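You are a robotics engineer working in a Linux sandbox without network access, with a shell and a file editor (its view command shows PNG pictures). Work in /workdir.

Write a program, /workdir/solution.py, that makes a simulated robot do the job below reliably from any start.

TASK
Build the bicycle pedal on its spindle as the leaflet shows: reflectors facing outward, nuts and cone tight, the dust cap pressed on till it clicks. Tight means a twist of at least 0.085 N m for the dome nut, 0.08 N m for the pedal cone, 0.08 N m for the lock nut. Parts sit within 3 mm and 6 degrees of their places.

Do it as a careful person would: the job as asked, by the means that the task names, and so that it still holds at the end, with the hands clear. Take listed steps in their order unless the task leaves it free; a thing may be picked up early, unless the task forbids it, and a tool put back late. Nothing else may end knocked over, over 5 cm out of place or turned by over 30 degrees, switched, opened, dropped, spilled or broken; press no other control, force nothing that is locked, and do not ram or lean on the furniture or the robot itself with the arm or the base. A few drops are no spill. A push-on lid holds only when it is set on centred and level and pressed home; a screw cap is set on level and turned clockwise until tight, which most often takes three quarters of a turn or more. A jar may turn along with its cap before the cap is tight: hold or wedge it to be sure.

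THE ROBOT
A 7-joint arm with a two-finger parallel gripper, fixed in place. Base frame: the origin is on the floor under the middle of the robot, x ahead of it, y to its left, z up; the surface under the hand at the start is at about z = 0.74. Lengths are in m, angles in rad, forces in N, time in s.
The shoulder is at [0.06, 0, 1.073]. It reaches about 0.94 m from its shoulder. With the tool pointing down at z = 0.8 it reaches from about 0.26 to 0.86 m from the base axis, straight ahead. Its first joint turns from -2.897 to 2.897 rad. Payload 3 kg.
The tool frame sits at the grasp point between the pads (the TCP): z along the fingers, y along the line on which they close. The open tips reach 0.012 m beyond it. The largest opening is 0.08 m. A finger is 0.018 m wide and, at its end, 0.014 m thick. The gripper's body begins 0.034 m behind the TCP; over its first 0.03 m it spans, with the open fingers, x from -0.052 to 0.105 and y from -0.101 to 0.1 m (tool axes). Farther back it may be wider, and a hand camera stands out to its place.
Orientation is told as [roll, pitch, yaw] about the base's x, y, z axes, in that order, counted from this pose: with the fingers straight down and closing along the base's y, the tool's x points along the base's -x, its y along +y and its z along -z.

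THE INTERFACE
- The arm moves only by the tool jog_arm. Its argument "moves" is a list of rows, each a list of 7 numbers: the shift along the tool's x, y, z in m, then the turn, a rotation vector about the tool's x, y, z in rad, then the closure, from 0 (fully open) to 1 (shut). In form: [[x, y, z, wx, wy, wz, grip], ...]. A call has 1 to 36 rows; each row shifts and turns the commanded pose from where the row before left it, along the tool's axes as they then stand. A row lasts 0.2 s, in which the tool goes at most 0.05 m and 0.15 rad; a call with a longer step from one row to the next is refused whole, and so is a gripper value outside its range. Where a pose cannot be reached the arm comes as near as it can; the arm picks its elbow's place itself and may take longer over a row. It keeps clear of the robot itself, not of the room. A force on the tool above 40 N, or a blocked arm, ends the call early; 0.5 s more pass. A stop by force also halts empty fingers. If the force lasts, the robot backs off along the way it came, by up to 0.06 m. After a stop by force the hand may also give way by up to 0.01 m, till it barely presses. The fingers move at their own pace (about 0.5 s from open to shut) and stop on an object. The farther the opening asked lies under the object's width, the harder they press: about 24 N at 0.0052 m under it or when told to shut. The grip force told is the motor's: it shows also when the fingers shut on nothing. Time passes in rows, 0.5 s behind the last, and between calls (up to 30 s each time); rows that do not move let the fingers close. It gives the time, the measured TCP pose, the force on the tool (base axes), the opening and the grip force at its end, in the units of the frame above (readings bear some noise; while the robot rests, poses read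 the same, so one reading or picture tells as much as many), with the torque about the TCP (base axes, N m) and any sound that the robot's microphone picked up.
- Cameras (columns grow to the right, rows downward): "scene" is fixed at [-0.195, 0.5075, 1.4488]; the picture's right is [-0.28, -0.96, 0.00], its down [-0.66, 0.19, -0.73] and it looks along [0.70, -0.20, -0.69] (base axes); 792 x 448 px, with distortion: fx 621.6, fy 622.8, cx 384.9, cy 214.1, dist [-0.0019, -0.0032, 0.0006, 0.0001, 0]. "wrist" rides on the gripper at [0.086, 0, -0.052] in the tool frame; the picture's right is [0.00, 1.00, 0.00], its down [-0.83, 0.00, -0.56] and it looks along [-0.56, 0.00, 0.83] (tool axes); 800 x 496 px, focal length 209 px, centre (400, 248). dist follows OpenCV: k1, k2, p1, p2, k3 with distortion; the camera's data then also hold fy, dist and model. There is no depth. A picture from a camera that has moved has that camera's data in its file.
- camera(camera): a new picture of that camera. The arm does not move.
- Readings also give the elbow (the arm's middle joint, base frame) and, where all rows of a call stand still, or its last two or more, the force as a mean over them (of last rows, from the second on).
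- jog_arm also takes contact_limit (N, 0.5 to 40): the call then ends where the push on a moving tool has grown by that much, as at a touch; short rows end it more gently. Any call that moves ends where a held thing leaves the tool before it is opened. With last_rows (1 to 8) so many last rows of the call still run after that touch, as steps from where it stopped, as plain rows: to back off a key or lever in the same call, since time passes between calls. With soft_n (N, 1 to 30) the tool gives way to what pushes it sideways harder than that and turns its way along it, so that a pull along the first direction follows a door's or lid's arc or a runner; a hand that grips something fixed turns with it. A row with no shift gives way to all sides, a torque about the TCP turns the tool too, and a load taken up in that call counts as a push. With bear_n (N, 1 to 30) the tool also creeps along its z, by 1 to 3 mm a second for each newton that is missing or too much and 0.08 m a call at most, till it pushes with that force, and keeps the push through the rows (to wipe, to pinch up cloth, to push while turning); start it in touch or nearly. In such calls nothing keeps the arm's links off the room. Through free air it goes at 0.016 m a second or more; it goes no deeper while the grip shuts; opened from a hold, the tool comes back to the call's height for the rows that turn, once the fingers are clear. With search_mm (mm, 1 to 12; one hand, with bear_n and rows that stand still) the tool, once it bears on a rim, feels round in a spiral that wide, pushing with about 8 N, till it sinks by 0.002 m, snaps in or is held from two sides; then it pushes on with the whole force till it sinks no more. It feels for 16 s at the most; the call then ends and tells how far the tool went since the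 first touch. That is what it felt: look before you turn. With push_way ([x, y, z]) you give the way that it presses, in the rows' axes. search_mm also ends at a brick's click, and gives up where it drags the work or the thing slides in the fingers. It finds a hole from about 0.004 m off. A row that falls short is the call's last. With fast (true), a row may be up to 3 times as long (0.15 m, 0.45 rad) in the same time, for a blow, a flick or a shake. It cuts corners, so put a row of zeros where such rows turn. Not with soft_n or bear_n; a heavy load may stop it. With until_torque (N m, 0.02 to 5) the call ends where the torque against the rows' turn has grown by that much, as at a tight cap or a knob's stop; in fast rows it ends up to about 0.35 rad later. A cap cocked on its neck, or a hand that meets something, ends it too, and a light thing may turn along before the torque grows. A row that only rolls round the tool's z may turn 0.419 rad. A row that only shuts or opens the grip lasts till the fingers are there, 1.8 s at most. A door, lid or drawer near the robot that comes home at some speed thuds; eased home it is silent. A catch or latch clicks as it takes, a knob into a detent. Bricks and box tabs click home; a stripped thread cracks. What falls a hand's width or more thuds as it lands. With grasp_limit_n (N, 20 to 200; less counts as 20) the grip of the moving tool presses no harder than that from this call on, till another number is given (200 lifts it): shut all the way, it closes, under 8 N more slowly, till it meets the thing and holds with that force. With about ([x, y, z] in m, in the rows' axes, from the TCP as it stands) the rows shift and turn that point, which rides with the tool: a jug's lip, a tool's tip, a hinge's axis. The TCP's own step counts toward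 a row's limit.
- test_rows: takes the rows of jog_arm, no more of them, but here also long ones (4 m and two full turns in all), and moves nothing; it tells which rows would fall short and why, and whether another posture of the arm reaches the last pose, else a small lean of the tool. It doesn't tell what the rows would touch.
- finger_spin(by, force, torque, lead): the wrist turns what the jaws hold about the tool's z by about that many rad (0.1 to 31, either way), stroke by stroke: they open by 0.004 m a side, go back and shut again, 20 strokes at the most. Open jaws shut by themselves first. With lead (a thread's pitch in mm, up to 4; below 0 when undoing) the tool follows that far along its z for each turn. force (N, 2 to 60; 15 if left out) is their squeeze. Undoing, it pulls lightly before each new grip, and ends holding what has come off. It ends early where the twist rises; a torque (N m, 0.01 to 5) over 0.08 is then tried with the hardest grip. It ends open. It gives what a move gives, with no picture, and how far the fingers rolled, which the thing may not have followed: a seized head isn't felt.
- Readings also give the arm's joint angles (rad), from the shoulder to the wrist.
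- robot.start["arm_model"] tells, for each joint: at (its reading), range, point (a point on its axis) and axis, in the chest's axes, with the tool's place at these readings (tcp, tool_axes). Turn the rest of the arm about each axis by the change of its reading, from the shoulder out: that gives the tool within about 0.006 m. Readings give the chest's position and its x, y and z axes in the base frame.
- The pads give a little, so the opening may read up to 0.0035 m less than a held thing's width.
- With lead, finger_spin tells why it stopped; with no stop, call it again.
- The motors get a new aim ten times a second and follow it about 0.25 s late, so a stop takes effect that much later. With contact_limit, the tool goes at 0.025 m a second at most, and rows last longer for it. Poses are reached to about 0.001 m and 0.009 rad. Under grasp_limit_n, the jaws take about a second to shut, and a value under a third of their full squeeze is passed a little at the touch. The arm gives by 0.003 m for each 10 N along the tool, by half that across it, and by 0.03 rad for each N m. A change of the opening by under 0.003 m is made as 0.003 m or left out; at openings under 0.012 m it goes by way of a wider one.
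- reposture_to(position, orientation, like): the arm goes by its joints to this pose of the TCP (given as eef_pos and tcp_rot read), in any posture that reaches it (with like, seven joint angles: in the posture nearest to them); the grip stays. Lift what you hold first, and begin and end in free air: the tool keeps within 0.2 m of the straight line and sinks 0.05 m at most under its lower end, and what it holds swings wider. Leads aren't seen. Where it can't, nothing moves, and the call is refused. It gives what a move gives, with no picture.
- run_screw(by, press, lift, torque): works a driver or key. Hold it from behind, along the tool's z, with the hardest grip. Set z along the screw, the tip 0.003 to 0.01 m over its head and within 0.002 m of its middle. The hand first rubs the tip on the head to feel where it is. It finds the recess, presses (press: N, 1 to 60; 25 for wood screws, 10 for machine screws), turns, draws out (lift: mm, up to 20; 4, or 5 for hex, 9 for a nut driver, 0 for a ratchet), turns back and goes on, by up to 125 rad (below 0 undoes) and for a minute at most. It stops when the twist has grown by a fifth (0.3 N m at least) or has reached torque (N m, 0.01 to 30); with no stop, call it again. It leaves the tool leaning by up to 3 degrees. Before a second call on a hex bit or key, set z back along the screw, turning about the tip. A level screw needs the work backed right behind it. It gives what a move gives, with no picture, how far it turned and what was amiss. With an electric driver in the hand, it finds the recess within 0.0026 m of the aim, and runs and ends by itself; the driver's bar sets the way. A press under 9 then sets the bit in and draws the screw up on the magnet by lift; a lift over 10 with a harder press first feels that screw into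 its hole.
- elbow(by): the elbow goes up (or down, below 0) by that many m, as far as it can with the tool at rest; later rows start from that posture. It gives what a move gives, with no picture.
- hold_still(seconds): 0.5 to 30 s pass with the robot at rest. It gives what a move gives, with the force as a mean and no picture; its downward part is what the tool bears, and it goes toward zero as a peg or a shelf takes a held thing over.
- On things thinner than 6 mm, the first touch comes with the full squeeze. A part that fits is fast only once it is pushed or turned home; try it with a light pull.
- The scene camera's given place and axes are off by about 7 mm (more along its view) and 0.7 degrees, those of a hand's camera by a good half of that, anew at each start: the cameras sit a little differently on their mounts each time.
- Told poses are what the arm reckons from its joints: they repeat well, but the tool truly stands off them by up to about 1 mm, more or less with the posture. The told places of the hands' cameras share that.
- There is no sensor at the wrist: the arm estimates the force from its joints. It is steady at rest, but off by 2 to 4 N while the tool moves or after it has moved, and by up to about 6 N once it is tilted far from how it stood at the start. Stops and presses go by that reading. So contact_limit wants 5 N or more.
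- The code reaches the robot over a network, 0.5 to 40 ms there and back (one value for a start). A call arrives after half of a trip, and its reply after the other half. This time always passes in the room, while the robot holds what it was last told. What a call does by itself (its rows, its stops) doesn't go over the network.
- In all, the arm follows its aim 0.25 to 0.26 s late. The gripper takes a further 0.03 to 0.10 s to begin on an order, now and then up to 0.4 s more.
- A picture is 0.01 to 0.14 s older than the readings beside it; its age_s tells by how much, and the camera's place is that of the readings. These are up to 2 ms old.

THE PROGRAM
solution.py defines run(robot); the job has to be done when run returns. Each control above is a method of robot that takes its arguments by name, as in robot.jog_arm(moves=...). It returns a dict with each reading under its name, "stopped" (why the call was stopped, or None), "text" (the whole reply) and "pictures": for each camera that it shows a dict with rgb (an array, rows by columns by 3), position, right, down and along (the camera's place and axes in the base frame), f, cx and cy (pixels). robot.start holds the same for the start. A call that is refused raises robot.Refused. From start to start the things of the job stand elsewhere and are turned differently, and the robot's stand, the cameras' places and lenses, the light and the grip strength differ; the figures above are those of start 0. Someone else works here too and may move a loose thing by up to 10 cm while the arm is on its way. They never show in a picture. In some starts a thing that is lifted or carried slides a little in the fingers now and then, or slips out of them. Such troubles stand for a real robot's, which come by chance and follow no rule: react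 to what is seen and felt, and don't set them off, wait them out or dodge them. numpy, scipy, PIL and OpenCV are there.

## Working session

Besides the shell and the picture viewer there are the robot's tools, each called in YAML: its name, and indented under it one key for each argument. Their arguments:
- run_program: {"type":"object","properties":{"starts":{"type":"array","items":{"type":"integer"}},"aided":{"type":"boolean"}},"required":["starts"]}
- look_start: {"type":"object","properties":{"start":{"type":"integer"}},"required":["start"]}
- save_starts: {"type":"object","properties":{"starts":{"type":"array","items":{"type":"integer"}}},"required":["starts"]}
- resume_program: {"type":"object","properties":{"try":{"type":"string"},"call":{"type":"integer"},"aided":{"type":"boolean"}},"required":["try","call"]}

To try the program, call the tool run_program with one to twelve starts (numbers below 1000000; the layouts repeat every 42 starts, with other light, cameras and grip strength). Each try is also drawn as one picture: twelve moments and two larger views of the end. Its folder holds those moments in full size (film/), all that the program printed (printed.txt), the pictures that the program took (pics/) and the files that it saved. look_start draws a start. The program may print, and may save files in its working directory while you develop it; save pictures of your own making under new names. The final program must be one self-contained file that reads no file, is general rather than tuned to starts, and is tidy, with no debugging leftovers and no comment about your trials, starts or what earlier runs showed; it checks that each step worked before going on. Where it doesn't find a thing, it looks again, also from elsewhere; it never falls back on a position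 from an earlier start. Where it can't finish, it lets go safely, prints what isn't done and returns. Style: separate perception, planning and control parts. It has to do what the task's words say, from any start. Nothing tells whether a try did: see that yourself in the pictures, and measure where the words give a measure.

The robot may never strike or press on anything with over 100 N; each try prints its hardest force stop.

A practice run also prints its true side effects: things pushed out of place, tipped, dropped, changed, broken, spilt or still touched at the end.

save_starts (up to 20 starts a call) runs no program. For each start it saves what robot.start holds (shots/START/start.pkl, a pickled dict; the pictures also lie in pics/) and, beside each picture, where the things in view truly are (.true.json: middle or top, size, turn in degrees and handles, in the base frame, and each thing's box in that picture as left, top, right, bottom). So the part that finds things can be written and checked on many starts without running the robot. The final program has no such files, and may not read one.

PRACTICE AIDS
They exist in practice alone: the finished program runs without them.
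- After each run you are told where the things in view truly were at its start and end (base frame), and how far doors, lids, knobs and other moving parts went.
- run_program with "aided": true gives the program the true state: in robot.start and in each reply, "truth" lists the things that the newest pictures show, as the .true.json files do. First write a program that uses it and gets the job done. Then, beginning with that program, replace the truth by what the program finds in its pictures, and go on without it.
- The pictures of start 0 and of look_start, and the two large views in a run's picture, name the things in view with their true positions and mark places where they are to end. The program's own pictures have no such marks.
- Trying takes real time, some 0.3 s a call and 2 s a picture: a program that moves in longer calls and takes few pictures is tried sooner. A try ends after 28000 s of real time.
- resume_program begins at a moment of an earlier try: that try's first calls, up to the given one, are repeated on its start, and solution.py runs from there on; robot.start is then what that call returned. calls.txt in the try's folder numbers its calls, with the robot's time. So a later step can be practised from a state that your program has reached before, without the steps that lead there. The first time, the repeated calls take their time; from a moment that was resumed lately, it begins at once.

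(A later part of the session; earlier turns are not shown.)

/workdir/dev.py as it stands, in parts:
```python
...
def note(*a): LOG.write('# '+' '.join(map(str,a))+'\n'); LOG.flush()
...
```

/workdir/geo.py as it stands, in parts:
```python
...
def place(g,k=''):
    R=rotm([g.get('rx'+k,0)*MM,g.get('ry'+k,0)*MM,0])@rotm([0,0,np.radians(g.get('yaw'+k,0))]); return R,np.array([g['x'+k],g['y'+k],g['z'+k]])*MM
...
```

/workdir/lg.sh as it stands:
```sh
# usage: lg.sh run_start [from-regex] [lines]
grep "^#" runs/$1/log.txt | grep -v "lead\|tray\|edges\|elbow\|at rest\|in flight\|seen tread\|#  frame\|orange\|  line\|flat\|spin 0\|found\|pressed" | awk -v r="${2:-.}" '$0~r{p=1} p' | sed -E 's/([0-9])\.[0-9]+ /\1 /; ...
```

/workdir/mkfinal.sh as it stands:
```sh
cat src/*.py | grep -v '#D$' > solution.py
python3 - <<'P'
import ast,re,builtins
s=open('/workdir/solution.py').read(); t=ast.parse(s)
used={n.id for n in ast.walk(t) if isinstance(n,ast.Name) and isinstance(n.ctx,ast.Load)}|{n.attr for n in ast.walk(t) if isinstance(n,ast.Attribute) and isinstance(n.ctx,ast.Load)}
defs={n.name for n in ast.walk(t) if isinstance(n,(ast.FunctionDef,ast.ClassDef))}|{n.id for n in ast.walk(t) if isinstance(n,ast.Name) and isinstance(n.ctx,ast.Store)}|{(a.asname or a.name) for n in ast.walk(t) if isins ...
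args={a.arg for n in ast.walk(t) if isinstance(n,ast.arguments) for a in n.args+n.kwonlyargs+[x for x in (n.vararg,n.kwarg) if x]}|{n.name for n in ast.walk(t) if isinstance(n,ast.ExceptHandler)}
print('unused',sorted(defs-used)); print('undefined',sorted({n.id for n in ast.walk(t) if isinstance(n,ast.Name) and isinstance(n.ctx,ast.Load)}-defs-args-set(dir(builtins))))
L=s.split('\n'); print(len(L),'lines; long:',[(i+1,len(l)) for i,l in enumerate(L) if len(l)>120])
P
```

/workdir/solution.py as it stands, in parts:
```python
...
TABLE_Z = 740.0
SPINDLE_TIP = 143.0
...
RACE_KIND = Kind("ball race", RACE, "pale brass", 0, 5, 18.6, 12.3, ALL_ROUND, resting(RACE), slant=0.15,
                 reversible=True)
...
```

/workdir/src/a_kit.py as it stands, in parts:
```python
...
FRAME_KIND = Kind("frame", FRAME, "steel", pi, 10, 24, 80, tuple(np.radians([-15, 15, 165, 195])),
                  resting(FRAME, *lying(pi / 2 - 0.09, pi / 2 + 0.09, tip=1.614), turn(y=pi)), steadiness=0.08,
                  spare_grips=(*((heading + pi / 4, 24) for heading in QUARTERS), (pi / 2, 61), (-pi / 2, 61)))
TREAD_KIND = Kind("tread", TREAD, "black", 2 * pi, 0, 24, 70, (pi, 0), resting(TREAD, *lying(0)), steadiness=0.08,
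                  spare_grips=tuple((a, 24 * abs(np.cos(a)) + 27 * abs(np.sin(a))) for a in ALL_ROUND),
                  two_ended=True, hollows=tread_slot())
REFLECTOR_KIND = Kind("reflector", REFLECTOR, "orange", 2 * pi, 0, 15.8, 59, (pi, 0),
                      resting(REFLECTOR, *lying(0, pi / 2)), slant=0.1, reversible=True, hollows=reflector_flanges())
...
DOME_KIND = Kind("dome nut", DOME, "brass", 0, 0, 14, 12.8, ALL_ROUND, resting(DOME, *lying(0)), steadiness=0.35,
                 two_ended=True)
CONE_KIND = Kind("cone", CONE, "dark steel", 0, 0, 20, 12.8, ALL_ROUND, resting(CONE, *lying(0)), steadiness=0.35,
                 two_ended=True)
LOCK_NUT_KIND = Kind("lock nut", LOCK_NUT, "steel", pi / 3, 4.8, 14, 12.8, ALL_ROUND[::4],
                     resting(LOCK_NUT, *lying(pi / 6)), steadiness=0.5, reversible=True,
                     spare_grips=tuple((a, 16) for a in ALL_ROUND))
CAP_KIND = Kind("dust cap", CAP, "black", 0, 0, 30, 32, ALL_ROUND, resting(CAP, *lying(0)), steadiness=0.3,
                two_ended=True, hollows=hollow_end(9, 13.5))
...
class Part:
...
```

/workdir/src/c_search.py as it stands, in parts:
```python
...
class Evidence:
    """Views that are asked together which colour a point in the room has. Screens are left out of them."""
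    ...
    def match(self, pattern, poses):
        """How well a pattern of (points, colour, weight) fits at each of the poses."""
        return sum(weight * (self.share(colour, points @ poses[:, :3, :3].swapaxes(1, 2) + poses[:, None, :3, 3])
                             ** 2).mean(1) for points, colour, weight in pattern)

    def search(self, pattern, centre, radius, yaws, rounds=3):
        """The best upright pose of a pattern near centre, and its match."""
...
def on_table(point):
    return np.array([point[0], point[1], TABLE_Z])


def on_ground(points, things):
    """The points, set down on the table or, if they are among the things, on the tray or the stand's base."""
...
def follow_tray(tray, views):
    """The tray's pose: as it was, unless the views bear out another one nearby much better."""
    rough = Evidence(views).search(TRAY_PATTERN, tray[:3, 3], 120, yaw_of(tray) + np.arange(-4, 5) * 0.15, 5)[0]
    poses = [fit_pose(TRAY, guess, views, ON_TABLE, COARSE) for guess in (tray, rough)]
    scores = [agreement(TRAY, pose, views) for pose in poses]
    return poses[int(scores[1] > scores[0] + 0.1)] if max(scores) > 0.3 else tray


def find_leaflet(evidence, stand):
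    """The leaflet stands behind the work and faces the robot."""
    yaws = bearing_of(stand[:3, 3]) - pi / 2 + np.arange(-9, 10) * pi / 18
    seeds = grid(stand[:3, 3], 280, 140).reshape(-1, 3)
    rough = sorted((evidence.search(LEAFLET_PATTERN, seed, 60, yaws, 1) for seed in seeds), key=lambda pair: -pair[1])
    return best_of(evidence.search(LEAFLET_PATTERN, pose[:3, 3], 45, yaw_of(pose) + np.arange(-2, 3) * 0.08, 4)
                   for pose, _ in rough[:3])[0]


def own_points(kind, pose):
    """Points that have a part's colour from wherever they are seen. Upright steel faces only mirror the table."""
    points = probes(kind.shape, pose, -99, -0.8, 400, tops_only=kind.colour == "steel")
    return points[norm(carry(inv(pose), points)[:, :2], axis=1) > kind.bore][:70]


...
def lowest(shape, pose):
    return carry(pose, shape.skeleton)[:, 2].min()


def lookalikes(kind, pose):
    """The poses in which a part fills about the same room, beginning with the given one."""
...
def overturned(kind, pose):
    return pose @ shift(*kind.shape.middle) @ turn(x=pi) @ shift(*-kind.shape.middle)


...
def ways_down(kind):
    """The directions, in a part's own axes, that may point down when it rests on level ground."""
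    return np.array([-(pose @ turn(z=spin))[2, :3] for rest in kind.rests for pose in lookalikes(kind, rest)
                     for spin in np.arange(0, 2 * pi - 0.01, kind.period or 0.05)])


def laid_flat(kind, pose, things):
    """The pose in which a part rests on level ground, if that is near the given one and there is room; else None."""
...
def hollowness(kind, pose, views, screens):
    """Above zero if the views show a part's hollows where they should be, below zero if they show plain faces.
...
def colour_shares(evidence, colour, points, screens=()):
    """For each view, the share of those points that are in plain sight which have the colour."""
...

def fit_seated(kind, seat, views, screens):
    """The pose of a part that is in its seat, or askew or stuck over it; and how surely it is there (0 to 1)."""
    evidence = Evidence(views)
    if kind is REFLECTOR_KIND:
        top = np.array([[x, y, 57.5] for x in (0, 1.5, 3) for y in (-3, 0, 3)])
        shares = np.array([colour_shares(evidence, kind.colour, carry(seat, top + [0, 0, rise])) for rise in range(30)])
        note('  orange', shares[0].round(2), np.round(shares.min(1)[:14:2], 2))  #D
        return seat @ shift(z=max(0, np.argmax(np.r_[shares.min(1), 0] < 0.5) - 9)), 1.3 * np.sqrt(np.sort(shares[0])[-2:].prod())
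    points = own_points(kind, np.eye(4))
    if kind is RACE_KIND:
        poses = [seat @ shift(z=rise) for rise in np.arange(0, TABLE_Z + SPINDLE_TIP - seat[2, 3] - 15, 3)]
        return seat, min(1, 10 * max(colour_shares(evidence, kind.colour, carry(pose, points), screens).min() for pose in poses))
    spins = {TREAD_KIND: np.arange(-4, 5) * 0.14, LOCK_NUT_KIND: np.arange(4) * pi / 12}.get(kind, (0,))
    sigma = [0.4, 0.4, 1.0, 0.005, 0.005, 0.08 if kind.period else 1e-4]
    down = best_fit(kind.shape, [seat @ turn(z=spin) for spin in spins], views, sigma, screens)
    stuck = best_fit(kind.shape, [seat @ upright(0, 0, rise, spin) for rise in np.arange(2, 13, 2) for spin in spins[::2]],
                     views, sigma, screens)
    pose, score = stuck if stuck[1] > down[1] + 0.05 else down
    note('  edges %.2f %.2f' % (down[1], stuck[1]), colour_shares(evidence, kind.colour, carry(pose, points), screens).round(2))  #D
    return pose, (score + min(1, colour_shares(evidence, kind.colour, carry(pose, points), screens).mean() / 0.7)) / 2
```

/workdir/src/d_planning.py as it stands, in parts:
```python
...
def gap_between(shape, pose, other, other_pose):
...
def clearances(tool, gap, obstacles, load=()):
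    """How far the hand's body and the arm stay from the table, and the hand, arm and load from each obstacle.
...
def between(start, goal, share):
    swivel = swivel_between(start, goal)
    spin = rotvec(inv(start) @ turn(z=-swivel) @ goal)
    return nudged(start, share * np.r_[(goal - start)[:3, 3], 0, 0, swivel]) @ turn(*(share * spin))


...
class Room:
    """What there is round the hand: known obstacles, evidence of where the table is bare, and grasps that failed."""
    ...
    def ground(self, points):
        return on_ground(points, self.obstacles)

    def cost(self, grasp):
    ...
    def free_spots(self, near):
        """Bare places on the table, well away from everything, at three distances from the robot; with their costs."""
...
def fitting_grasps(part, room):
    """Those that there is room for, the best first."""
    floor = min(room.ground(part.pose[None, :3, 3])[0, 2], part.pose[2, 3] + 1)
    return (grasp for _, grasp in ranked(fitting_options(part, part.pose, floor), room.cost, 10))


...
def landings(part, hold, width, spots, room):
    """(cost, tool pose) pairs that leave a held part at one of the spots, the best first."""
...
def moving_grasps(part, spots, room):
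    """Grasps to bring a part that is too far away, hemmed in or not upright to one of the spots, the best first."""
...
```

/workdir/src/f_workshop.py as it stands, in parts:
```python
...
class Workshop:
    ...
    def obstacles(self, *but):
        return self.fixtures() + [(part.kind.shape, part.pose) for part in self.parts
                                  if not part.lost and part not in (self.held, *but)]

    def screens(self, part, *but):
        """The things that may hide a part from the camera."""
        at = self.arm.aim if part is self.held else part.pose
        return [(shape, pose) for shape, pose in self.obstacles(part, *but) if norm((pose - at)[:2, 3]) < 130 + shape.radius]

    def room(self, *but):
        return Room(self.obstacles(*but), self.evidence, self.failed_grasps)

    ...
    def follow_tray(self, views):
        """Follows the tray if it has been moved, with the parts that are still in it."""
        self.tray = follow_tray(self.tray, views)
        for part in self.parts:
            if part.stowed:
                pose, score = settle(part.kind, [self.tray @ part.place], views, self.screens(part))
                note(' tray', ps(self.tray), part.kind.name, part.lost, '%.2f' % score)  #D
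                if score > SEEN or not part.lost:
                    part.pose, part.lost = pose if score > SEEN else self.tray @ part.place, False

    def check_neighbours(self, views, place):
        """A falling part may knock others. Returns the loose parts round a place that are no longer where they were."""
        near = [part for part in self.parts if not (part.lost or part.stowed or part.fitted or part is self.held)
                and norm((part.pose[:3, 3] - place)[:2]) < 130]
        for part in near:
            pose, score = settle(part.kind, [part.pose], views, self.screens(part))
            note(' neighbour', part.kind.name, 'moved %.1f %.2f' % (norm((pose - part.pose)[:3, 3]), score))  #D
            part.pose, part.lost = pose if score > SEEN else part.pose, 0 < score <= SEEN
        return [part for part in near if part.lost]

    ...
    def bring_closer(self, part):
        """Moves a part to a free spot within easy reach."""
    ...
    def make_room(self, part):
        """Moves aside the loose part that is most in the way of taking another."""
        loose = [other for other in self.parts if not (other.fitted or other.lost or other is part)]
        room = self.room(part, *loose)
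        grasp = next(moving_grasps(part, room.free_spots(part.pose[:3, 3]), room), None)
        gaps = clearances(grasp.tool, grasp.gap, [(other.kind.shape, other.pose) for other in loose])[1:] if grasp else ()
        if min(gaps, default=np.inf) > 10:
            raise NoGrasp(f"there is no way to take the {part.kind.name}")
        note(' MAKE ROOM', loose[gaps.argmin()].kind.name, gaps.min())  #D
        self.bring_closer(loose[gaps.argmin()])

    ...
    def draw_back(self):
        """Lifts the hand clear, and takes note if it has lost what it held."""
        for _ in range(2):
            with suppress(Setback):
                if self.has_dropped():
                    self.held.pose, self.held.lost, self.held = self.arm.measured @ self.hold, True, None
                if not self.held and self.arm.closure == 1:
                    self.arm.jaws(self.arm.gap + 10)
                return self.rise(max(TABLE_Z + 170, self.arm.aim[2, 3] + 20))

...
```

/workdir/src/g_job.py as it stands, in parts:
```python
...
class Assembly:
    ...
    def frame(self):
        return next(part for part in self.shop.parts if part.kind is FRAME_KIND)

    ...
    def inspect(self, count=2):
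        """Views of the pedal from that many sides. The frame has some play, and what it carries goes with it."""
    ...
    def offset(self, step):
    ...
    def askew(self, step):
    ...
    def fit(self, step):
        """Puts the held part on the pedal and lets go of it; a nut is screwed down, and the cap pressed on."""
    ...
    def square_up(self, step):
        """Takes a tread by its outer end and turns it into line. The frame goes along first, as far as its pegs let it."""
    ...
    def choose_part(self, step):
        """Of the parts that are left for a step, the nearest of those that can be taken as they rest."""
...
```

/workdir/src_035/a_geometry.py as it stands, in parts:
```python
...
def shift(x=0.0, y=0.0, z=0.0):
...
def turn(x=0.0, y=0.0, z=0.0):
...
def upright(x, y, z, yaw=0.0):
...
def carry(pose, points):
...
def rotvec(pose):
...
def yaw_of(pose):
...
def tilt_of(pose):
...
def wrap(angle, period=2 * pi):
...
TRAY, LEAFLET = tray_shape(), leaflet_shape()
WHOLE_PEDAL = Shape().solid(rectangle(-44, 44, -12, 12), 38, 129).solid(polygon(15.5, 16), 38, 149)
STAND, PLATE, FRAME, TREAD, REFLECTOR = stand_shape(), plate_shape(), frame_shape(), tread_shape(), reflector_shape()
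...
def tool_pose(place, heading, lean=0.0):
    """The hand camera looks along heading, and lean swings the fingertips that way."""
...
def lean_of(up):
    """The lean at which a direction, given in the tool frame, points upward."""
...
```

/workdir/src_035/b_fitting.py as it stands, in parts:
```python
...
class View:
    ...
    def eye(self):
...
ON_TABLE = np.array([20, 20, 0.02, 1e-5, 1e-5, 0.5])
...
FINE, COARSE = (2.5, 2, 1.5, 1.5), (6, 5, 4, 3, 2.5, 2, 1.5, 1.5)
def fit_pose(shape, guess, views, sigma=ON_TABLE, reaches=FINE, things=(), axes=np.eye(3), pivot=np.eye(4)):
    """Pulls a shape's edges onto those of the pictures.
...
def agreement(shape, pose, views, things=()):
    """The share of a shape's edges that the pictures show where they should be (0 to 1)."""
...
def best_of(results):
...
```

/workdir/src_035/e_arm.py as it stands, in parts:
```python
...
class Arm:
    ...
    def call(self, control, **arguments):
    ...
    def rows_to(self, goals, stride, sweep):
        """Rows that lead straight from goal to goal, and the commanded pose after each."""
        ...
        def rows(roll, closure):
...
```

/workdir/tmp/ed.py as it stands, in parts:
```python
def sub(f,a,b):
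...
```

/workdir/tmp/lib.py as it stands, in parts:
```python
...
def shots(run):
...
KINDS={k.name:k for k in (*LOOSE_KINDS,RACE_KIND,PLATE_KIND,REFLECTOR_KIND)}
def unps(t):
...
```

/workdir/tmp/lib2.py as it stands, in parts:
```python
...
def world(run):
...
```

```bash
cd /workdir && sh lg.sh 036_start83 "STEP dust" 300 | grep -v "confirm\|neighbour\|seen\|SIGHTING" | cut -c1-100 | head -44; python3 tmp/tr.py 036_start83 "dust cap" | cut -c1-1300
```

```text
STEP dust cap
SQUARE 6.8
SQUARE 5.1
SQUARE 4.6
SQUARE 4.5
took dust cap gap 28 lean -0 twist 45 hold (-0 -0.04 -31 yaw -14.7 tilt -0.1 0.0)
INJECTED dust cap 5 [286. 663. 926.]
SETBACK the part has left the fingers [286. 663. 926.]
accept dust cap (271 641 774 yaw -0.0 tilt -0.0 0.0) 1.19
took dust cap gap 29 lean 10 twist -42 hold (1 -0.07 7 yaw -30.0 tilt -10.2 0.4)
put down dust cap (150 710 774 yaw 82.7 tilt -0.3 -0.3) lean 10
took dust cap gap 29 lean -0 twist 45 hold (2 -0.10 8 yaw -44.7 tilt 0.4 0.4)
put down dust cap (147 710 774 yaw 127.6 tilt 0.4 -0.7) lean -0
took dust cap gap 30 lean -0 twist 45 hold (-1 -0.17 7 yaw 0.4 tilt -0.4 0.2)
put down dust cap (151 710 774 yaw 172.7 tilt 0.9 -0.6) lean -0
took dust cap gap 29 lean -0 twist 45 hold (-1 -0.13 7 yaw 45.2 tilt -0.7 -0.3)
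put down dust cap (151 710 774 yaw -142.2 tilt 1.4 -0.0) lean -0
took dust cap gap 30 lean -0 twist 45 hold (-0 -0.21 8 yaw 90.4 tilt -0.5 -1.0)
put down dust cap (150 710 774 yaw -97.1 tilt 1.4 0.7) lean -0
took dust cap gap 29 lean -0 twist 45 hold (-0 0.08 8 yaw 135.2 tilt 0.1 -1.1)
put down dust cap (150 710 774 yaw -52.5 tilt 0.7 0.9) lean -0
took dust cap gap 30 lean -0 twist 45 hold (-0 0.04 8 yaw -179.9 tilt 0.7 -0.9)
put down dust cap (150 709 774 yaw -7.2 tilt -0.1 0.8) lean -0
SETBACK the dust cap does not come to rest upright [150. 710. 860.]
took dust cap gap 29 lean 0 twist 45 hold (-0 -0.22 8 yaw -134.8 tilt 1.1 -0.4)
put down dust cap (151 709 774 yaw 37.9 tilt -0.4 0.2) lean -0
took dust cap gap 30 lean 0 twist 45 hold (-0 -0.19 7 yaw -89.7 tilt 0.7 0.4)
put down dust cap (150 710 774 yaw 83.0 tilt -0.2 -0.6) lean -0
took dust cap gap 29 lean 0 twist 45 hold (-1 -0.12 7 yaw -44.6 tilt -0.1 0.7)
put down dust cap (151 709 774 yaw 128.0 tilt 0.6 -0.9) lean -0
took dust cap gap 30 lean 0 twist 45 hold (-1 -0.10 7 yaw 0.3 tilt -0.8 0.2)
put down dust cap (151 709 774 yaw 172.5 tilt 1.3 -0.6) lean -0
took dust cap gap 29 lean 0 twist 45 hold (-1 -0.04 8 yaw 45.4 tilt -1.0 -0.4)
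put down dust cap (151 709 774 yaw -141.9 tilt 1.6 -0.0) lean -0
took dust cap gap 30 lean 0 twist 45 hold (-0 0.03 7 yaw 90.4 tilt -0.7 -1.0)
put down dust cap (150 709 774 yaw -96.9 tilt 1.3 0.6) lean -0
took dust cap gap 29 lean 0 twist 45 hold (-1 -0.11 7 yaw 135.5 tilt -0.2 -1.1)
SETBACK the part has left the fingers [150. 709. 791.]
accept dust cap (150 709 774 yaw -0.0 tilt -0.0 0.0) 1.12
took dust cap gap 29 lean 0 twist 52 hold (1 0.07 7 yaw -135.1 tilt 0.0 0.1)
put down dust cap (148 711 774 yaw 7.8 tilt 0.0 0.1) lean -0
took dust cap gap 29 lean 0 twist 45 hold (1 0.03 8 yaw -120.0 tilt -0.0 0.2)
put down dust cap (149 711 774 yaw -7.0 tilt -0.0 0.1) lean 0
took dust cap gap 29 lean 0 twist 45 hold (1 0.19 8 yaw -135.0 tilt 0.1 0.1)
0 t4 3 (402, 680, 757) tilt 0 yaw -117.0 | 16 t123 62 (160, 699, 757) tilt 0 yaw -5.0 | 184 t2106 878 (272, 641, 757) tilt 180 yaw 116.0 | 192 t2243 915 (150, 709, 757) tilt 180 yaw -161.0 | 
```

```bash
cd /workdir && for s in 033_start19 033_start20 035_start32 035_start11 036_start53 036_start82 036_start83 036_start44 036_start80 036_start81 036_start77; do echo -n "$s "; grep "^#" runs/$s/log.txt | awk '/STEP refl/{p=1} p' | grep "STEP\|SQUARE\|seen tread" | sed -E 's/^# *//; s/ tilt .*//; s/seen tread \([-0-9. ]* yaw //; s/STEP (...).*/|\1/; s/SQUARE.*/SQ/; s/\.[0-9]$//' | tr '\n' ' ' | cut -c1-260; echo; done
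```

```text
033_start19 |ref 1 1 2 1 |ref 2 2 |end 2 2 |dom 2 2 4 2 |dom 4 2 |upp 5 1 |con 4 1 |loc 4 2 |dus SQ 2 1 2 1 

033_start20 |ref 0 -2 0 -1 -0 -2 |ref -0 -1 |end -0 -1 |dom 4 -2 |dom 5 -2 5 -2 4 -1 5 -1 |upp 6 -3 |con 4 -2 |loc 3 -2 |dus SQ 4 -3 SQ 1 -2 SQ 1 -1 2 -2 

035_start32 |ref 2 -0 |ref 2 -0 2 -1 |end 3 -1 3 -1 |dom 7 -1 |dom 7 -4 |upp 10 -5 |con SQ 6 -5 5 -3 |loc 4 -5 |dus SQ 5 -2 SQ 4 -3 SQ 2 -4 SQ 2 -1 2 -3 

035_start11 |ref SQ 0 0 -0 0 0 1 -0 1 -0 0 -0 0 0 0 |ref -0 0 0 1 0 1 |end 0 2 |dom 6 -5 |dom 6 -5 |upp 8 -6 |con 7 -5 |loc 8 -6 7 -5 8 -6 |dus SQ 1 -6 SQ 0 -4 SQ 0 -3 SQ 0 -2 0 -2 

036_start53 |ref 3 1 |ref 2 0 |end 3 1 |dom 8 -3 |dom 8 -3 |upp 9 -3 |con SQ 9 -4 SQ 6 -4 5 -7 |loc 8 -3 |dus 5 -4 SQ 6 -4 SQ 5 -4 SQ 5 -3 SQ 4 -3 5 -4 5 -4 

036_start82 |ref SQ 1 -1 2 -1 |ref 2 -1 |end 1 -1 |dom 6 -4 |dom 5 -4 |upp 7 -4 |con 5 -4 |loc 7 -4 |dus 6 -4 SQ 4 -4 SQ 3 -4 SQ 3 -3 SQ 3 -3 3 -3 4 -3 

036_start83 |ref 1 1 1 1 |ref 1 1 |end 1 2 |dom 7 -5 |dom 6 -5 7 -5 6 -5 |upp 7 -5 7 -5 |con 6 -5 6 -4 |loc 7 -5 |dus 6 -5 SQ 4 -5 SQ 4 -4 SQ 4 -4 SQ 4 -0 4 -0 3 0 4 -0 4 -0 4 -0 4 -0 3 -0 

036_start44 |ref 0 -2 |ref -0 -1 |end 0 -1 |dom 2 -4 |dom 1 -4 |upp 2 -3 |con 1 -3 |loc 2 -3 |dus 2 -4 SQ 1 -3 SQ 1 -3 SQ 1 -3 SQ 1 -2 2 -2 2 -2 

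036_start80 |ref 0 0 0 -0 |ref 0 0 |end 0 0 |dom 0 -0 |dom 0 -0 |upp 2 -1 |con 0 -0 |loc 1 -1 |dus 1 -0 2 -1 

036_start81 |ref -0 0 |ref -1 0 |end -0 1 |dom 0 -1 |dom 0 -1 |upp 1 -1 |con 0 -0 |loc 1 -2 1 -1 |dus 1 -1 1 -1 

036_start77 |ref 1 -0 |ref 0 -0 |end 0 0 |dom 2 -2 |dom 3 -3 2 -2 |upp 3 -3 |con 2 -2 |loc 2 -2 |dus 3 -2 SQ 2 -3 SQ 2 -0 SQ 1 -0 2 -1 
```

```bash
cd /workdir && cp -r src src_036 && cat > tmp/e4.py <<'E'
exec(open('/workdir/tmp/ed.py').read())
between('d_planning.py','''        on_its_head = tilt_of(pose) > 2.4
''','''    for cost, lean in options:
        tool = tool_pose((0, 0, 0), 0, lean)''','''        on_its_head = tilt_of(pose) > 2.4
        level -= np.sign(level or 1) * pi / 2 * on_its_head
        for short in np.unique(np.array([0, 0.5, 1]) * min(kind.steadiness, 0.3 if on_its_head else abs(level))):
            options.append((2 * short / kind.steadiness, level - np.sign(level) * short))
''')
between('f_workshop.py','''        if tool is not self.taken_with.tool and tilt_of''','''    def bring_closer(''','''        if tool is not self.taken_with.tool:
            middle = carry(part.pose, part.kind.shape.middle)
            part.pose = laid_flat(part.kind, part.pose, ())
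            toppling = part.kind is REFLECTOR_KIND and part.pose[2, 2] > 0.9    # which a single view does not show
            part.lost = toppling or norm(carry(part.pose, part.kind.shape.middle) - middle) > 6

''')
between('c_search.py','''def laid_flat(''','''def hollowness(''','''def laid_flat(kind, pose, things):
    """The nearest pose in which a part rests on level ground."""
    down, shape = -pose[2, :3], kind.shape
    way = ways_down(kind)[(ways_down(kind) @ down).argmax()]
    axis = np.cross(way, down)
    swing = axis * np.arctan2(norm(axis), way @ down) / max(norm(axis), 1e-9)
    flat = pose @ shift(*shape.middle) @ turn(*swing) @ shift(*-shape.middle)
    return shift(z=on_ground(carry(flat, [shape.middle]), things)[0, 2] - lowest(shape, flat)) @ flat


''')
between('c_search.py','''    flat = laid_flat(kind, pose, screens)
''','''    note('  flat %.2f''','''    flat = laid_flat(kind, pose, screens)
    if (norm(carry(flat, kind.shape.skeleton) - carry(pose, kind.shape.skeleton), axis=1).max() > 8
            or any(gap_between(kind.shape, flat, *screen) < -2 for screen in screens)):
        return pose, score
    flat, flat_score = fit([flat], sigma=ON_TABLE)
''')
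between('g_job.py','''    def square_up(self''','''        grip = min((tool_pose((16''','''    def square_up(self, step, lag):
        """Takes a tread by its outer end and turns it into line, and beyond that by the angle by which it lags.

        The frame goes along first, as far as its pegs let it.
        """
        error = yaw_of(self.offset(step))
        play = wrap(yaw_of(self.frame.pose) - yaw_of(self.shop.stand), pi) + np.sign(error) * 0.04
        goal = self.frame.pose @ turn(z=-play) @ step.seat @ turn(z=-np.sign(error) * lag)
''')
between('g_job.py','''        if last_chance:
            self.inspect(4)''','''    def choose_part(''','''        count, tolerance, lag = (4, 0.04, 0.03) if last_chance else (2, 0.17, 0.0)
        if last_chance:
            self.inspect(count)
        for _ in range(8):
            worst = max(self.treads, key=self.askew, default=None)
            if worst is None or self.askew(worst) < tolerance:
                return
            note(' SQUARE %.1f lag %.1f' % (np.degrees(self.askew(worst)), np.degrees(lag)))  #D
            side = np.sign(yaw_of(self.offset(worst)))
            self.square_up(worst, lag)
            self.inspect(count)
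            lag = np.clip(lag + side * yaw_of(self.offset(worst)), 0, 0.2)

''')
E
python3 tmp/e4.py && cat > tmp/b4.py <<'E'
exec(open('/workdir/tmp/lib2.py').read())
import time
run='036_start83'
stand,tray,leaf,views,S=world(run); ev=Evidence(views)
obs=[(STAND,stand),(TRAY,tray),(LEAFLET,leaf),(WHOLE_PEDAL,stand)]
for kind in (CAP_KIND,CONE_KIND,DOME_KIND,LOCK_NUT_KIND,TREAD_KIND,FRAME_KIND):
  for xy in ((271,641),(150,710)):
    pose=upright(*xy,740,.4)@overturned(kind,np.eye(4)); pose=laid_flat(kind,pose,()); out=[]
    for n in range(5):
        part=Part(kind,pose); room=Room(obs,ev)
        if any(fitting_grasps(part,room)): out.append('OK'); break
        spots=room.free_spots(pose[:3,3]); g=next(moving_grasps(part,spots,room),None)
        if g is None: out.append('no grasp'); break
        hold=inv(g.tool)@pose; c,tool=next(landings(part,hold,g.width,spots,room))
        new=tool@hold; pose=laid_flat(kind,new,())
        out.append('lean %.0f>%.0f c%.1f tilt %.0f>%.0f d%.0f'%(np.degrees(lean_of(g.tool[2,:3])),np.degrees(lean_of(tool[2,:3])),c,np.degrees(tilt_of(new)),np.degrees(tilt_of(pose)),norm(carry(pose,kind.shape.middle)-carry(new,kind.shape.middle))))
    print(kind.name,xy,' | '.join(out))
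E
python3 tmp/b4.py
```

```text
dust cap (271, 641) lean -55>26 c2.8 tilt 99>90 d2 | lean -45>28 c3.0 tilt 17>0 d4 | OK
dust cap (150, 710) lean -55>26 c2.8 tilt 99>90 d2 | lean -45>28 c3.0 tilt 17>0 d4 | OK
cone (271, 641) lean -50>23 c7.6 tilt 107>90 d1 | lean 0>0 c10.8 tilt 90>90 d0 | lean -45>25 c3.3 tilt 20>0 d3 | OK
cone (150, 710) lean 20>-53 c9.7 tilt 107>90 d1 | lean 25>-45 c4.0 tilt 20>0 d3 | OK
dome nut (271, 641) lean -50>23 c7.6 tilt 107>90 d0 | lean 0>0 c10.5 tilt 90>90 d0 | lean -50>20 c3.0 tilt 20>0 d2 | OK
dome nut (150, 710) lean 20>-53 c9.7 tilt 107>90 d0 | lean 20>-50 c4.4 tilt 20>0 d2 | OK
lock nut (271, 641) lean 17>17 c10.9 tilt 90>90 d0 | lean 20>-41 c3.8 tilt 29>0 d3 | OK
lock nut (150, 710) lean 20>-41 c3.8 tilt 29>0 d3 | OK
tread (271, 641) lean 45>-45 c3.3 tilt 90>90 d0 | lean -50>40 c1.7 tilt 0>0 d0 | OK
tread (150, 710) lean 45>-45 c3.6 tilt 90>90 d0 | lean -50>40 c1.7 tilt 0>0 d0 | OK
frame (271, 641) lean 45>-45 c2.2 tilt 90>92 d31 | lean -45>47 c2.2 tilt 0>0 d0 | OK
frame (150, 710) lean 45>-45 c2.2 tilt 90>92 d31 | lean -45>47 c2.2 tilt 0>0 d0 | OK
```

```bash
cd /workdir && cat > tmp/e5.py <<'E'
exec(open('/workdir/tmp/ed.py').read())
between('f_workshop.py','''        if tool is not self.taken_with.tool:
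            middle''','''    def bring_closer(''','''        if tool is self.taken_with.tool:
            return
        if tilt_of(part.pose) < part.kind.steadiness + 0.1:
            part.pose = upright(*on_table(part.pose[:3, 3]), yaw_of(part.pose))
            part.lost = part.kind is REFLECTOR_KIND     # it topples easily, which a single view does not show
        else:
            flat = laid_flat(part.kind, part.pose, ())
            part.pose, part.lost = flat, norm(rotvec(inv(flat) @ part.pose)) > 0.4

''')
sub('c_search.py','''    return np.array([-(pose @ turn(z=spin))[2, :3] for rest in kind.rests for pose in lookalikes(kind, rest)
''','''    rests = [*kind.rests, *(overturned(kind, rest) for rest in kind.rests if kind.reversible)]
    return np.array([-(pose @ turn(z=spin))[2, :3] for rest in rests for pose in lookalikes(kind, rest)
''')
E
python3 tmp/e5.py; sed -i 's/for kind in (CAP_KIND,CONE_KIND,DOME_KIND,LOCK_NUT_KIND,TREAD_KIND,FRAME_KIND)/for kind in (LOCK_NUT_KIND,)/' tmp/b4.py; python3 tmp/b4.py;  sh lg.sh 036_start72 "STEP end" 400 | grep -v "neighbour\|seen\|felt\|lowered" | awk '/STEP dome/{s=1} /STEP dust/{s=0} !s' | grep -v "confirm.* 0.[5-9][0-9]$" | cut -c1-100 | head -40; python3 tmp/tr.py 036_start72 "dust cap" | cut -c1-900
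```

```text
lock nut (271, 641) lean -50>23 c4.1 tilt 107>90 d2 | lean -40>21 c2.7 tilt 29>0 d3 | OK
lock nut (150, 710) lean -50>23 c4.1 tilt 107>90 d2 | lean -40>21 c2.7 tilt 29>0 d3 | OK
STEP end plate
confirm end plate (400 535 761 yaw -45.0 tilt 0.0 -0.0) moved 2.5 0.43
confirm end plate (404 531 761 yaw -45.0 tilt 0.0 -0.0) moved 4.9 0.40
SETBACK the end plate is not where it was [401. 535. 796.]
took end plate gap 30 lean 0 twist 78 hold (-0 0.20 -8 yaw -179.9 tilt 0.4 0.4)
STEP dust cap
SQUARE 3.0
SQUARE 2.6
confirm dust cap (89 641 740 yaw -2.5 tilt 0.0 0.0) moved 1.3 0.34
SETBACK the dust cap is not where it was [ 90. 640. 850.]
SIGHTING dust cap [ 89. 640. 740.] (84 648 738 yaw 23.0 tilt 0.6 -0.0) 1.30
accept dust cap (84 648 738 yaw 23.0 tilt 0.6 -0.0) 1.30
took dust cap gap 28 lean 1 twist 85 hold (0 0.25 -31 yaw -149.8 tilt 0.2 -0.2)
INJECTED dust cap 5 [195. 644. 895.]
SETBACK the part has left the fingers [195. 644. 895.]
SIGHTING dust cap [194. 644. 740.] (145 583 774 yaw 0.0 tilt -0.0 -0.0) 1.20
SIGHTING dust cap [146. 584. 740.] (145 583 774 yaw 0.0 tilt -0.0 0.0) 1.11
accept dust cap (145 583 774 yaw 0.0 tilt -0.0 0.0) 1.11
took dust cap gap 29 lean 0 twist 98 hold (1 0.30 8 yaw -180.0 tilt -0.1 -0.1)
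SETBACK the part has left the fingers [ 76. 653. 806.]
SIGHTING dust cap [ 75. 654. 740.] (104 511 771 yaw -111.1 tilt 53.5 -20.5) 1.06
SIGHTING dust cap [121. 505. 740.] (99 628 774 yaw 0.0 tilt -0.0 0.0) 1.12
accept dust cap (99 628 774 yaw 0.0 tilt -0.0 0.0) 1.12
took dust cap gap 30 lean -0 twist 49 hold (0 -0.08 7 yaw -135.1 tilt -0.2 0.0)
put down dust cap (49 680 774 yaw -14.1 tilt -0.2 -0.0) lean 0
took dust cap gap 29 lean -0 twist 45 hold (1 0.32 8 yaw -150.2 tilt 0.0 0.1)
put down dust cap (48 681 774 yaw -29.4 tilt -0.1 0.1) lean 0
took dust cap gap 30 lean -0 twist 45 hold (2 0.09 8 yaw -164.8 tilt 0.1 -0.1)
put down dust cap (48 681 774 yaw -43.7 tilt -0.1 0.3) lean 0
took dust cap gap 29 lean -0 twist 46 hold (-2 0.17 8 yaw 179.9 tilt 0.0 0.0)
put down dust cap (51 678 774 yaw -58.9 tilt -0.2 0.3) lean 0
took dust cap gap 30 lean -0 twist 45 hold (1 0.10 7 yaw 165.0 tilt -0.0 0.0)
put down dust cap (48 681 774 yaw -74.1 tilt -0.3 0.4) lean 0
took dust cap gap 29 lean -0 twist 45 hold (1 0.66 7 yaw 149.9 tilt 0.3 -0.2)
put down dust cap (48 681 774 yaw -88.9 tilt -0.4 0.6) lean 0
took dust cap gap 30 lean -0 twist 45 hold (1 0.21 7 yaw 134.8 tilt 0.4 -0.0)
put down dust cap (48 681 774 yaw -104.0 tilt -0.2 0.7) lean 0
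SETBACK the dust cap does not come to rest upright [ 50. 680. 860.]
took dust cap gap 29 lean -0 twist 45 hold (1 0.33 8 yaw 120.1 tilt 0.6 -0.3)
put down dust cap (49 681 774 yaw -119.1 tilt -0.2 0.6) lean 0
0 t4 3 (51, 800, 757) tilt 0 yaw 140.0 | 16 t122 66 (86, 649, 757) tilt 0 yaw 131.0 | 147 t1810 762 (147, 583, 757) tilt 180 yaw -108.0 | 158 t1923 802 (101, 629, 757) tilt 180 yaw -134.0 | 169 t2074 848 (52, 680, 757) tilt 180 yaw -148.0 | 172 t2175 868 (50, 682, 757) tilt 180 yaw -164.0 | 247 t3819 1280 (44, 728, 755) tilt 90 yaw 9.0 | 255 t3880 1316 (21, 709, 757) tilt 0 yaw 70.0 | 258 t3890 p hover (289, 641, 916) tilt 0 yaw 56.0 | 259 t3910 1338 (289, 642, 872) tilt 0 yaw 56.0 | 
```

```bash
cd /workdir && cat > tmp/b5.py <<'E'
exec(open('/workdir/tmp/lib2.py').read())
import collections
G=collections.defaultdict(list); B=[]
for d in sorted(glob.glob('/workdir/runs/03[3-9]_start*')):
    run=d.split('/')[-1]
    try: S=shots(run)
    except Exception: continue
    for l in open(d+'/log.txt'):
        m=re.search(r'camera wrist shot (\d+)',l)
        if m: shot=int(m[1])
        m=re.match(r'#  confirm (.*?) (\(.*\)) moved (\S+) (\S+)',l)
        if m and S[shot]['truth']:
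            k,p,sc=KINDS[m[1]],unps(m[2]),float(m[4])
            if abs(p[2,2])<.99 or p[2,3]>770: continue
            ts=[norm(1000*np.array(t['centre'][:2])-carry(p,k.shape.middle)[:2]) for i in (shot,shot-1) for t in S[i]['truth'] if k.name in t['name'] and 'hub' not in t['name']]
            e=min(ts,default=99)
            if e<4: G[k.name].append(sc)
            else: B.append((run[2:],k.name,round(e),sc))
for k,v in G.items(): print(k,len(v),np.sort(v)[:8],np.median(v))
print([b for b in B if b[3]>.36])
E
python3 tmp/b5.py
```

```text
frame 104 [0.56 0.57 0.57 0.57 0.58 0.58 0.58 0.59] 0.68
dust cap 69 [0.33 0.37 0.48 0.48 0.49 0.5  0.51 0.51] 0.58
ball race 132 [0.47 0.53 0.55 0.56 0.57 0.58 0.58 0.58] 0.66
tread 188 [0.58 0.58 0.58 0.59 0.59 0.59 0.61 0.62] 0.79
reflector 152 [0.11 0.36 0.41 0.41 0.43 0.51 0.61 0.63] 0.78
end plate 56 [0.68 0.71 0.72 0.72 0.73 0.74 0.75 0.76] 0.84
dome nut 166 [0.37 0.41 0.42 0.48 0.56 0.57 0.6  0.63] 0.75
cone 56 [0.66 0.7  0.72 0.73 0.75 0.77 0.78 0.78] 0.85
lock nut 95 [0.46 0.53 0.59 0.62 0.62 0.63 0.63 0.63] 0.81
[('3_start22', 'reflector', 9, 0.53), ('3_start22', 'reflector', 22, 0.46), ('3_start22', 'reflector', 17, 0.47), ('3_start22', 'reflector', 21, 0.4), ('4_start24', 'reflector', 5, 0.62), ('4_start24', 'reflector', 21, 0.51), ('4_start30', 'reflector', 7, 0.51), ('4_start30', 'reflector', 23, 0.43), ('4_start30', 'reflector', 23, 0.44), ('4_start30', 'reflector', 24, 0.42), ('4_start30', 'reflector', 6, 0.42), ('4_start31', 'tread', 6, 0.48), ('4_start31', 'tread', 7, 0.45), ('4_start32', 'reflector', 6, 0.4), ('4_start32', 'reflector', 9, 0.53), ('4_start32', 'reflector', 23, 0.48), ('4_start32', 'reflector', 22, 0.64), ('6_start72', 'end plate', 11, 0.43), ('6_start72', 'end plate', 6, 0.4), ('6_start81', 'tread',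 4, 0.62), ('6_start81', 'tread', 4, 0.58)]
```

```bash
cd /workdir && grep "^# *tray\|STEP\|SETBACK\|INJECT" runs/036_start72/log.txt | head -22 | cut -c1-100; python3 tmp/tr.py 036_start72 "end plate" 0 100 | cut -c1-400;  python3 tmp/tr.py 036_start72 "pedal parts board" 0 100 | cut -c1-400; sh lg.sh 036_start81 "STEP tread" 22 | grep -v "seen\|lowered" | cut -c1-100; python3 tmp/tr.py 036_start81 "tread" 0 100 | cut -c1-900
```

```text
# tray (407.36 529.80 739.98 yaw -44.9 tilt 0.0 0.0) leaflet (468.25 710.75 740.00 yaw -35.0 tilt 0.
# STEP lower ball race
# STEP frame
# STEP tread
# STEP tread
# STEP reflector
# STEP reflector
# SETBACK the part has left the fingers [353. 611. 939.]
#  tray (407.97 528.84 739.99 yaw -44.8 tilt 0.0 -0.0) ball race False 0.59
#  tray (407.97 528.84 739.99 yaw -44.8 tilt 0.0 -0.0) end plate False 0.79
#  tray (402.71 533.47 739.99 yaw -43.5 tilt 0.0 0.0) ball race False 0.28
#  tray (402.71 533.47 739.99 yaw -43.5 tilt 0.0 0.0) end plate False 0.75
# STEP end plate
# SETBACK the end plate is not where it was [401. 535. 796.]
#  tray (407.62 529.34 739.98 yaw -44.9 tilt 0.0 -0.0) ball race False 0.64
#  tray (407.62 529.34 739.98 yaw -44.9 tilt 0.0 -0.0) end plate True 0.83
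# STEP dome nut
# STEP dome nut
# STEP upper ball race
# STEP cone
# STEP lock nut
# STEP dust cap
0 t4 3 (409, 529, 764) tilt 0 yaw -45.0 | 91 t649 e hover (289, 643, 895) tilt 0 yaw -44.0 | 92 t663 376 (288, 643, 852) tilt 0 yaw -44.0 | 
0 t4 3 (451, 529, 753) tilt 0 yaw -45.0 | 
STEP tread
confirm tread (567 60 740 yaw 7.3 tilt -0.0 -0.0) moved 1.4 0.86
confirm tread (567 60 740 yaw 7.0 tilt -0.0 -0.0) moved 0.1 0.84
took tread gap 22 lean -0 twist 0 hold (-0 0.18 -70 yaw 1.5 tilt 0.0 0.1)
STEP tread
confirm tread (609 372 740 yaw -51.3 tilt -0.0 0.0) moved 1.7 0.27
SETBACK the tread is not where it was [611. 371. 855.]
SIGHTING tread [611. 372. 740.] (606 377 739 yaw -146.3 tilt 0.0 0.0) 1.48
accept tread (606 377 739 yaw -146.3 tilt 0.0 0.0) 1.48
confirm tread (606 377 739 yaw -146.1 tilt 0.0 -0.0) moved 0.5 0.83
confirm tread (606 377 739 yaw -146.1 tilt -0.0 -0.0) moved 0.1 0.81
took tread gap 22 lean 0 twist -1 hold (-0 -0.24 -70 yaw -177.8 tilt 0.0 0.4)
INJECTED tread 3 [649. 249. 849.]
SETBACK the part has left the fingers [649. 249. 849.]
neighbour dust cap moved 0 0.55
neighbour dome nut moved 0 0.73
SIGHTING tread [649. 248. 740.] (606 377 739 yaw -145.5 tilt 0.2 0.1) 1.37
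SIGHTING tread [605. 376. 740.] (606 377 739 yaw -146.1 tilt 0.0 -0.0) 1.42
accept tread (606 377 739 yaw -146.1 tilt 0.0 -0.0) 1.42
confirm tread (606 377 739 yaw -146.1 tilt 0.0 -0.0) moved 0.5 0.86
confirm tread (605 377 739 yaw -146.1 tilt -0.0 -0.0) moved 0.1 0.82
0 t4 3 (877, 10, 774) tilt 0 yaw -128.0 | 0 t4 3 (852, 370, 774) tilt 0 yaw 137.0 | 12 t77 gripped (856, 371, 774) tilt 0 yaw 119.0 | 13 t98 50 (606, 378, 774) tilt 0 yaw -146.0 | 16 t124 66 (571, 61, 774) tilt 0 yaw 7.0 | 40 t253 d hover (708, 130, 906) tilt 0 yaw 88.0 | 41 t271 156 (708, 130, 816) tilt 0 yaw 89.0 | 66 t437 d hover (708, 71, 905) tilt 0 yaw -90.0 | 67 t454 241 (707, 71, 816) tilt 0 yaw -90.0 | 
```

```bash
cd /workdir && cat > tmp/e6.py <<'E'
exec(open('/workdir/tmp/ed.py').read())
between('c_search.py','''    poses = [fit_pose(TRAY, guess, views''','''def find_leaflet(''','''    poses = [fit_pose(TRAY, guess, views, ON_TABLE, COARSE) for guess in (tray, rough)]
    pose, score = best_of((pose, agreement(TRAY, pose, views)) for pose in poses)
    return pose if score > max(0.3, agreement(TRAY, tray, views) + 0.15) else tray


''')
sub('c_search.py','another one nearby much better','another one much better')
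sub('f_workshop.py','''        self.tray = follow_tray(self.tray, views)
        for part in self.parts:
            if part.stowed:
''','''        before, self.tray = self.tray, follow_tray(self.tray, views)
        for part in self.parts:
            if part.stowed and (part.lost or self.tray is not before):
''')
E
python3 tmp/e6.py; sh mkfinal.sh >/dev/null; awk 'length>120{print FILENAME": "FNR": "$0}' src/*.py | grep -v '#D$'
```

```text
src/c_search.py: 451:         return seat @ shift(z=max(0, np.argmax(np.r_[shares.min(1), 0] < 0.5) - 9)), 1.3 * np.sqrt(np.sort(shares[0])[-2:].prod())
src/c_search.py: 455:         return seat, min(1, 10 * max(colour_shares(evidence, kind.colour, carry(pose, points), screens).min() for pose in poses))
src/c_search.py: 459:     stuck = best_fit(kind.shape, [seat @ upright(0, 0, rise, spin) for rise in np.arange(2, 13, 2) for spin in spins[::2]],
src/d_planning.py: 287:     """(cost, lean, height) of the hand that leave a part upright, an overturned one on its side, or any as it rested."""
src/e_arm.py: 76:             return "every row is in reach" in self.call("test_rows", moves=self.rows_to(goals, 200, 0.6)[0][:36])["text"]
src/f_workshop.py: 28:         return [(shape, pose) for shape, pose in self.obstacles(part, *but) if norm((pose - at)[:2, 3]) < 130 + shape.radius]
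src/f_workshop.py: 314:         gaps = clearances(grasp.tool, grasp.gap, [(other.kind.shape, other.pose) for other in loose])[1:] if grasp else ()
src/f_workshop.py: 329:         treads = [other for other in self.parts if other.kind is TREAD_KIND and not (other.fitted or other.lost or other is part)]
src/g_job.py: 66:         """Of the equivalent poses of a part in its seat, the one that suits the arm best with this hold; and its cost."""
```

```bash
cd /workdir && cat > tmp/e7.py <<'E'
exec(open('/workdir/tmp/ed.py').read())
between('c_search.py','''def fit_seated(''','','''def fit_seated_reflector(seat, evidence):
    """Little of a reflector shows in its slot, so the colour over the slot tells how high it stands."""
    top = np.array([[x, y, 57.5] for x in (0, 1.5, 3) for y in (-3, 0, 3)])
    shares = np.array([colour_shares(evidence, "orange", carry(seat, top + [0, 0, rise])) for rise in range(30)])
    note('  orange', shares[0].round(2), np.round(shares.min(1)[:14:2], 2))  #D
    rise = max(0, np.argmax(np.r_[shares.min(1), 0] < 0.5) - 9)
    return seat @ shift(z=rise), 1.3 * np.sqrt(np.sort(shares[0])[-2:].prod())


def fit_seated(kind, seat, views, screens):
    """The pose of a part that is in its seat, or askew or stuck over it; and how surely it is there (0 to 1)."""
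    def colouring(pose):
        return colour_shares(evidence, kind.colour, carry(pose, points), screens)

    evidence, points = Evidence(views), own_points(kind, np.eye(4))
    if kind is REFLECTOR_KIND:
        return fit_seated_reflector(seat, evidence)
    if kind is RACE_KIND:       # the next part takes it along, so anywhere well down the spindle will do
        rises = np.arange(0, TABLE_Z + SPINDLE_TIP - seat[2, 3] - 15, 3)
        return seat, min(1, 10 * max(colouring(seat @ shift(z=rise)).min() for rise in rises))
    spins = {TREAD_KIND: np.arange(-4, 5) * 0.14, LOCK_NUT_KIND: np.arange(4) * pi / 12}.get(kind, (0,))
    sigma = [0.4, 0.4, 1.0, 0.005, 0.005, 0.08 if kind.period else 1e-4]
    fit = partial(best_fit, kind.shape, views=views, sigma=sigma, things=screens)
    down = fit([seat @ turn(z=spin) for spin in spins])
    stuck = fit([seat @ upright(0, 0, rise, spin) for rise in np.arange(2, 13, 2) for spin in spins[::2]])
    pose, score = stuck if stuck[1] > down[1] + 0.05 else down
    note('  edges %.2f %.2f' % (down[1], stuck[1]), colouring(pose).round(2))  #D
    return pose, (score + min(1, colouring(pose).mean() / 0.7)) / 2
''')
sub('d_planning.py','''"""(cost, lean, height) of the hand that leave a part upright, an overturned one on its side, or any as it rested."""''','''"""(cost, lean, height) of the hand to leave a part upright, an overturned one on its side, or any as it was."""''')
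sub('e_arm.py','''        with suppress(Setback):
            return "every row is in reach" in self.call("test_rows", moves=self.rows_to(goals, 200, 0.6)[0][:36])["text"]
''','''        rows = self.rows_to(goals, 200, 0.6)[0]
        with suppress(Setback):
            return "every row is in reach" in self.call("test_rows", moves=rows[:36])["text"]
''')
sub('f_workshop.py','''    def screens(self, part, *but):
        """The things that may hide a part from the camera."""
        at = self.arm.aim if part is self.held else part.pose
        return [(shape, pose) for shape, pose in self.obstacles(part, *but) if norm((pose - at)[:2, 3]) < 130 + shape.radius]
''','''    def loose_parts(self, *but):
        return [part for part in self.parts if not (part.fitted or part.lost or part in (self.held, *but))]

    def screens(self, part):
        """The things that may hide a part from the camera."""
        at = self.arm.aim if part is self.held else part.pose
        return [(shape, pose) for shape, pose in self.obstacles(part) if norm((pose - at)[:2, 3]) < 130 + shape.radius]
''')
sub('f_workshop.py','''        near = [part for part in self.parts if not (part.lost or part.stowed or part.fitted or part is self.held)
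                and norm((part.pose[:3, 3] - place)[:2]) < 130]
''','''        near = [part for part in self.loose_parts() if not part.stowed and norm(part.pose[:2, 3] - place[:2]) < 130]
''')
between('f_workshop.py','''        loose = [other for other in self.parts if not (other.fitted''','''        if min(gaps''','''        loose = self.loose_parts(part)
        room, things = self.room(part, *loose), [(other.kind.shape, other.pose) for other in loose]
        grasp = next(moving_grasps(part, room.free_spots(part.pose[:3, 3]), room), None)
        gaps = clearances(grasp.tool, grasp.gap, things)[1:] if grasp else ()
''')
sub('f_workshop.py','''[other for other in self.parts if other.kind is TREAD_KIND and not (other.fitted or other.lost or other is part)]''','''[other for other in self.loose_parts(part) if other.kind is TREAD_KIND]''')
sub('g_job.py','''"""Of the equivalent poses of a part in its seat, the one that suits the arm best with this hold; and its cost."""''','''"""Of a part's equivalent poses in its seat, the one that suits the arm best with this hold; and its cost."""''')
E
python3 tmp/e7.py; grep -n "screens(.*,.*)" src/f_workshop.py src/g_job.py | grep -o "screens([^)]*)" | sort | uniq -c; sh mkfinal.sh; sh mk.sh; sed -i 's/^DROPS=0/DROPS=4/' solution.py
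```

```text
      1 screens(self, part)
unused ['_', '__init__', '__str__', 'run']
undefined []
2390 lines; long: []
```

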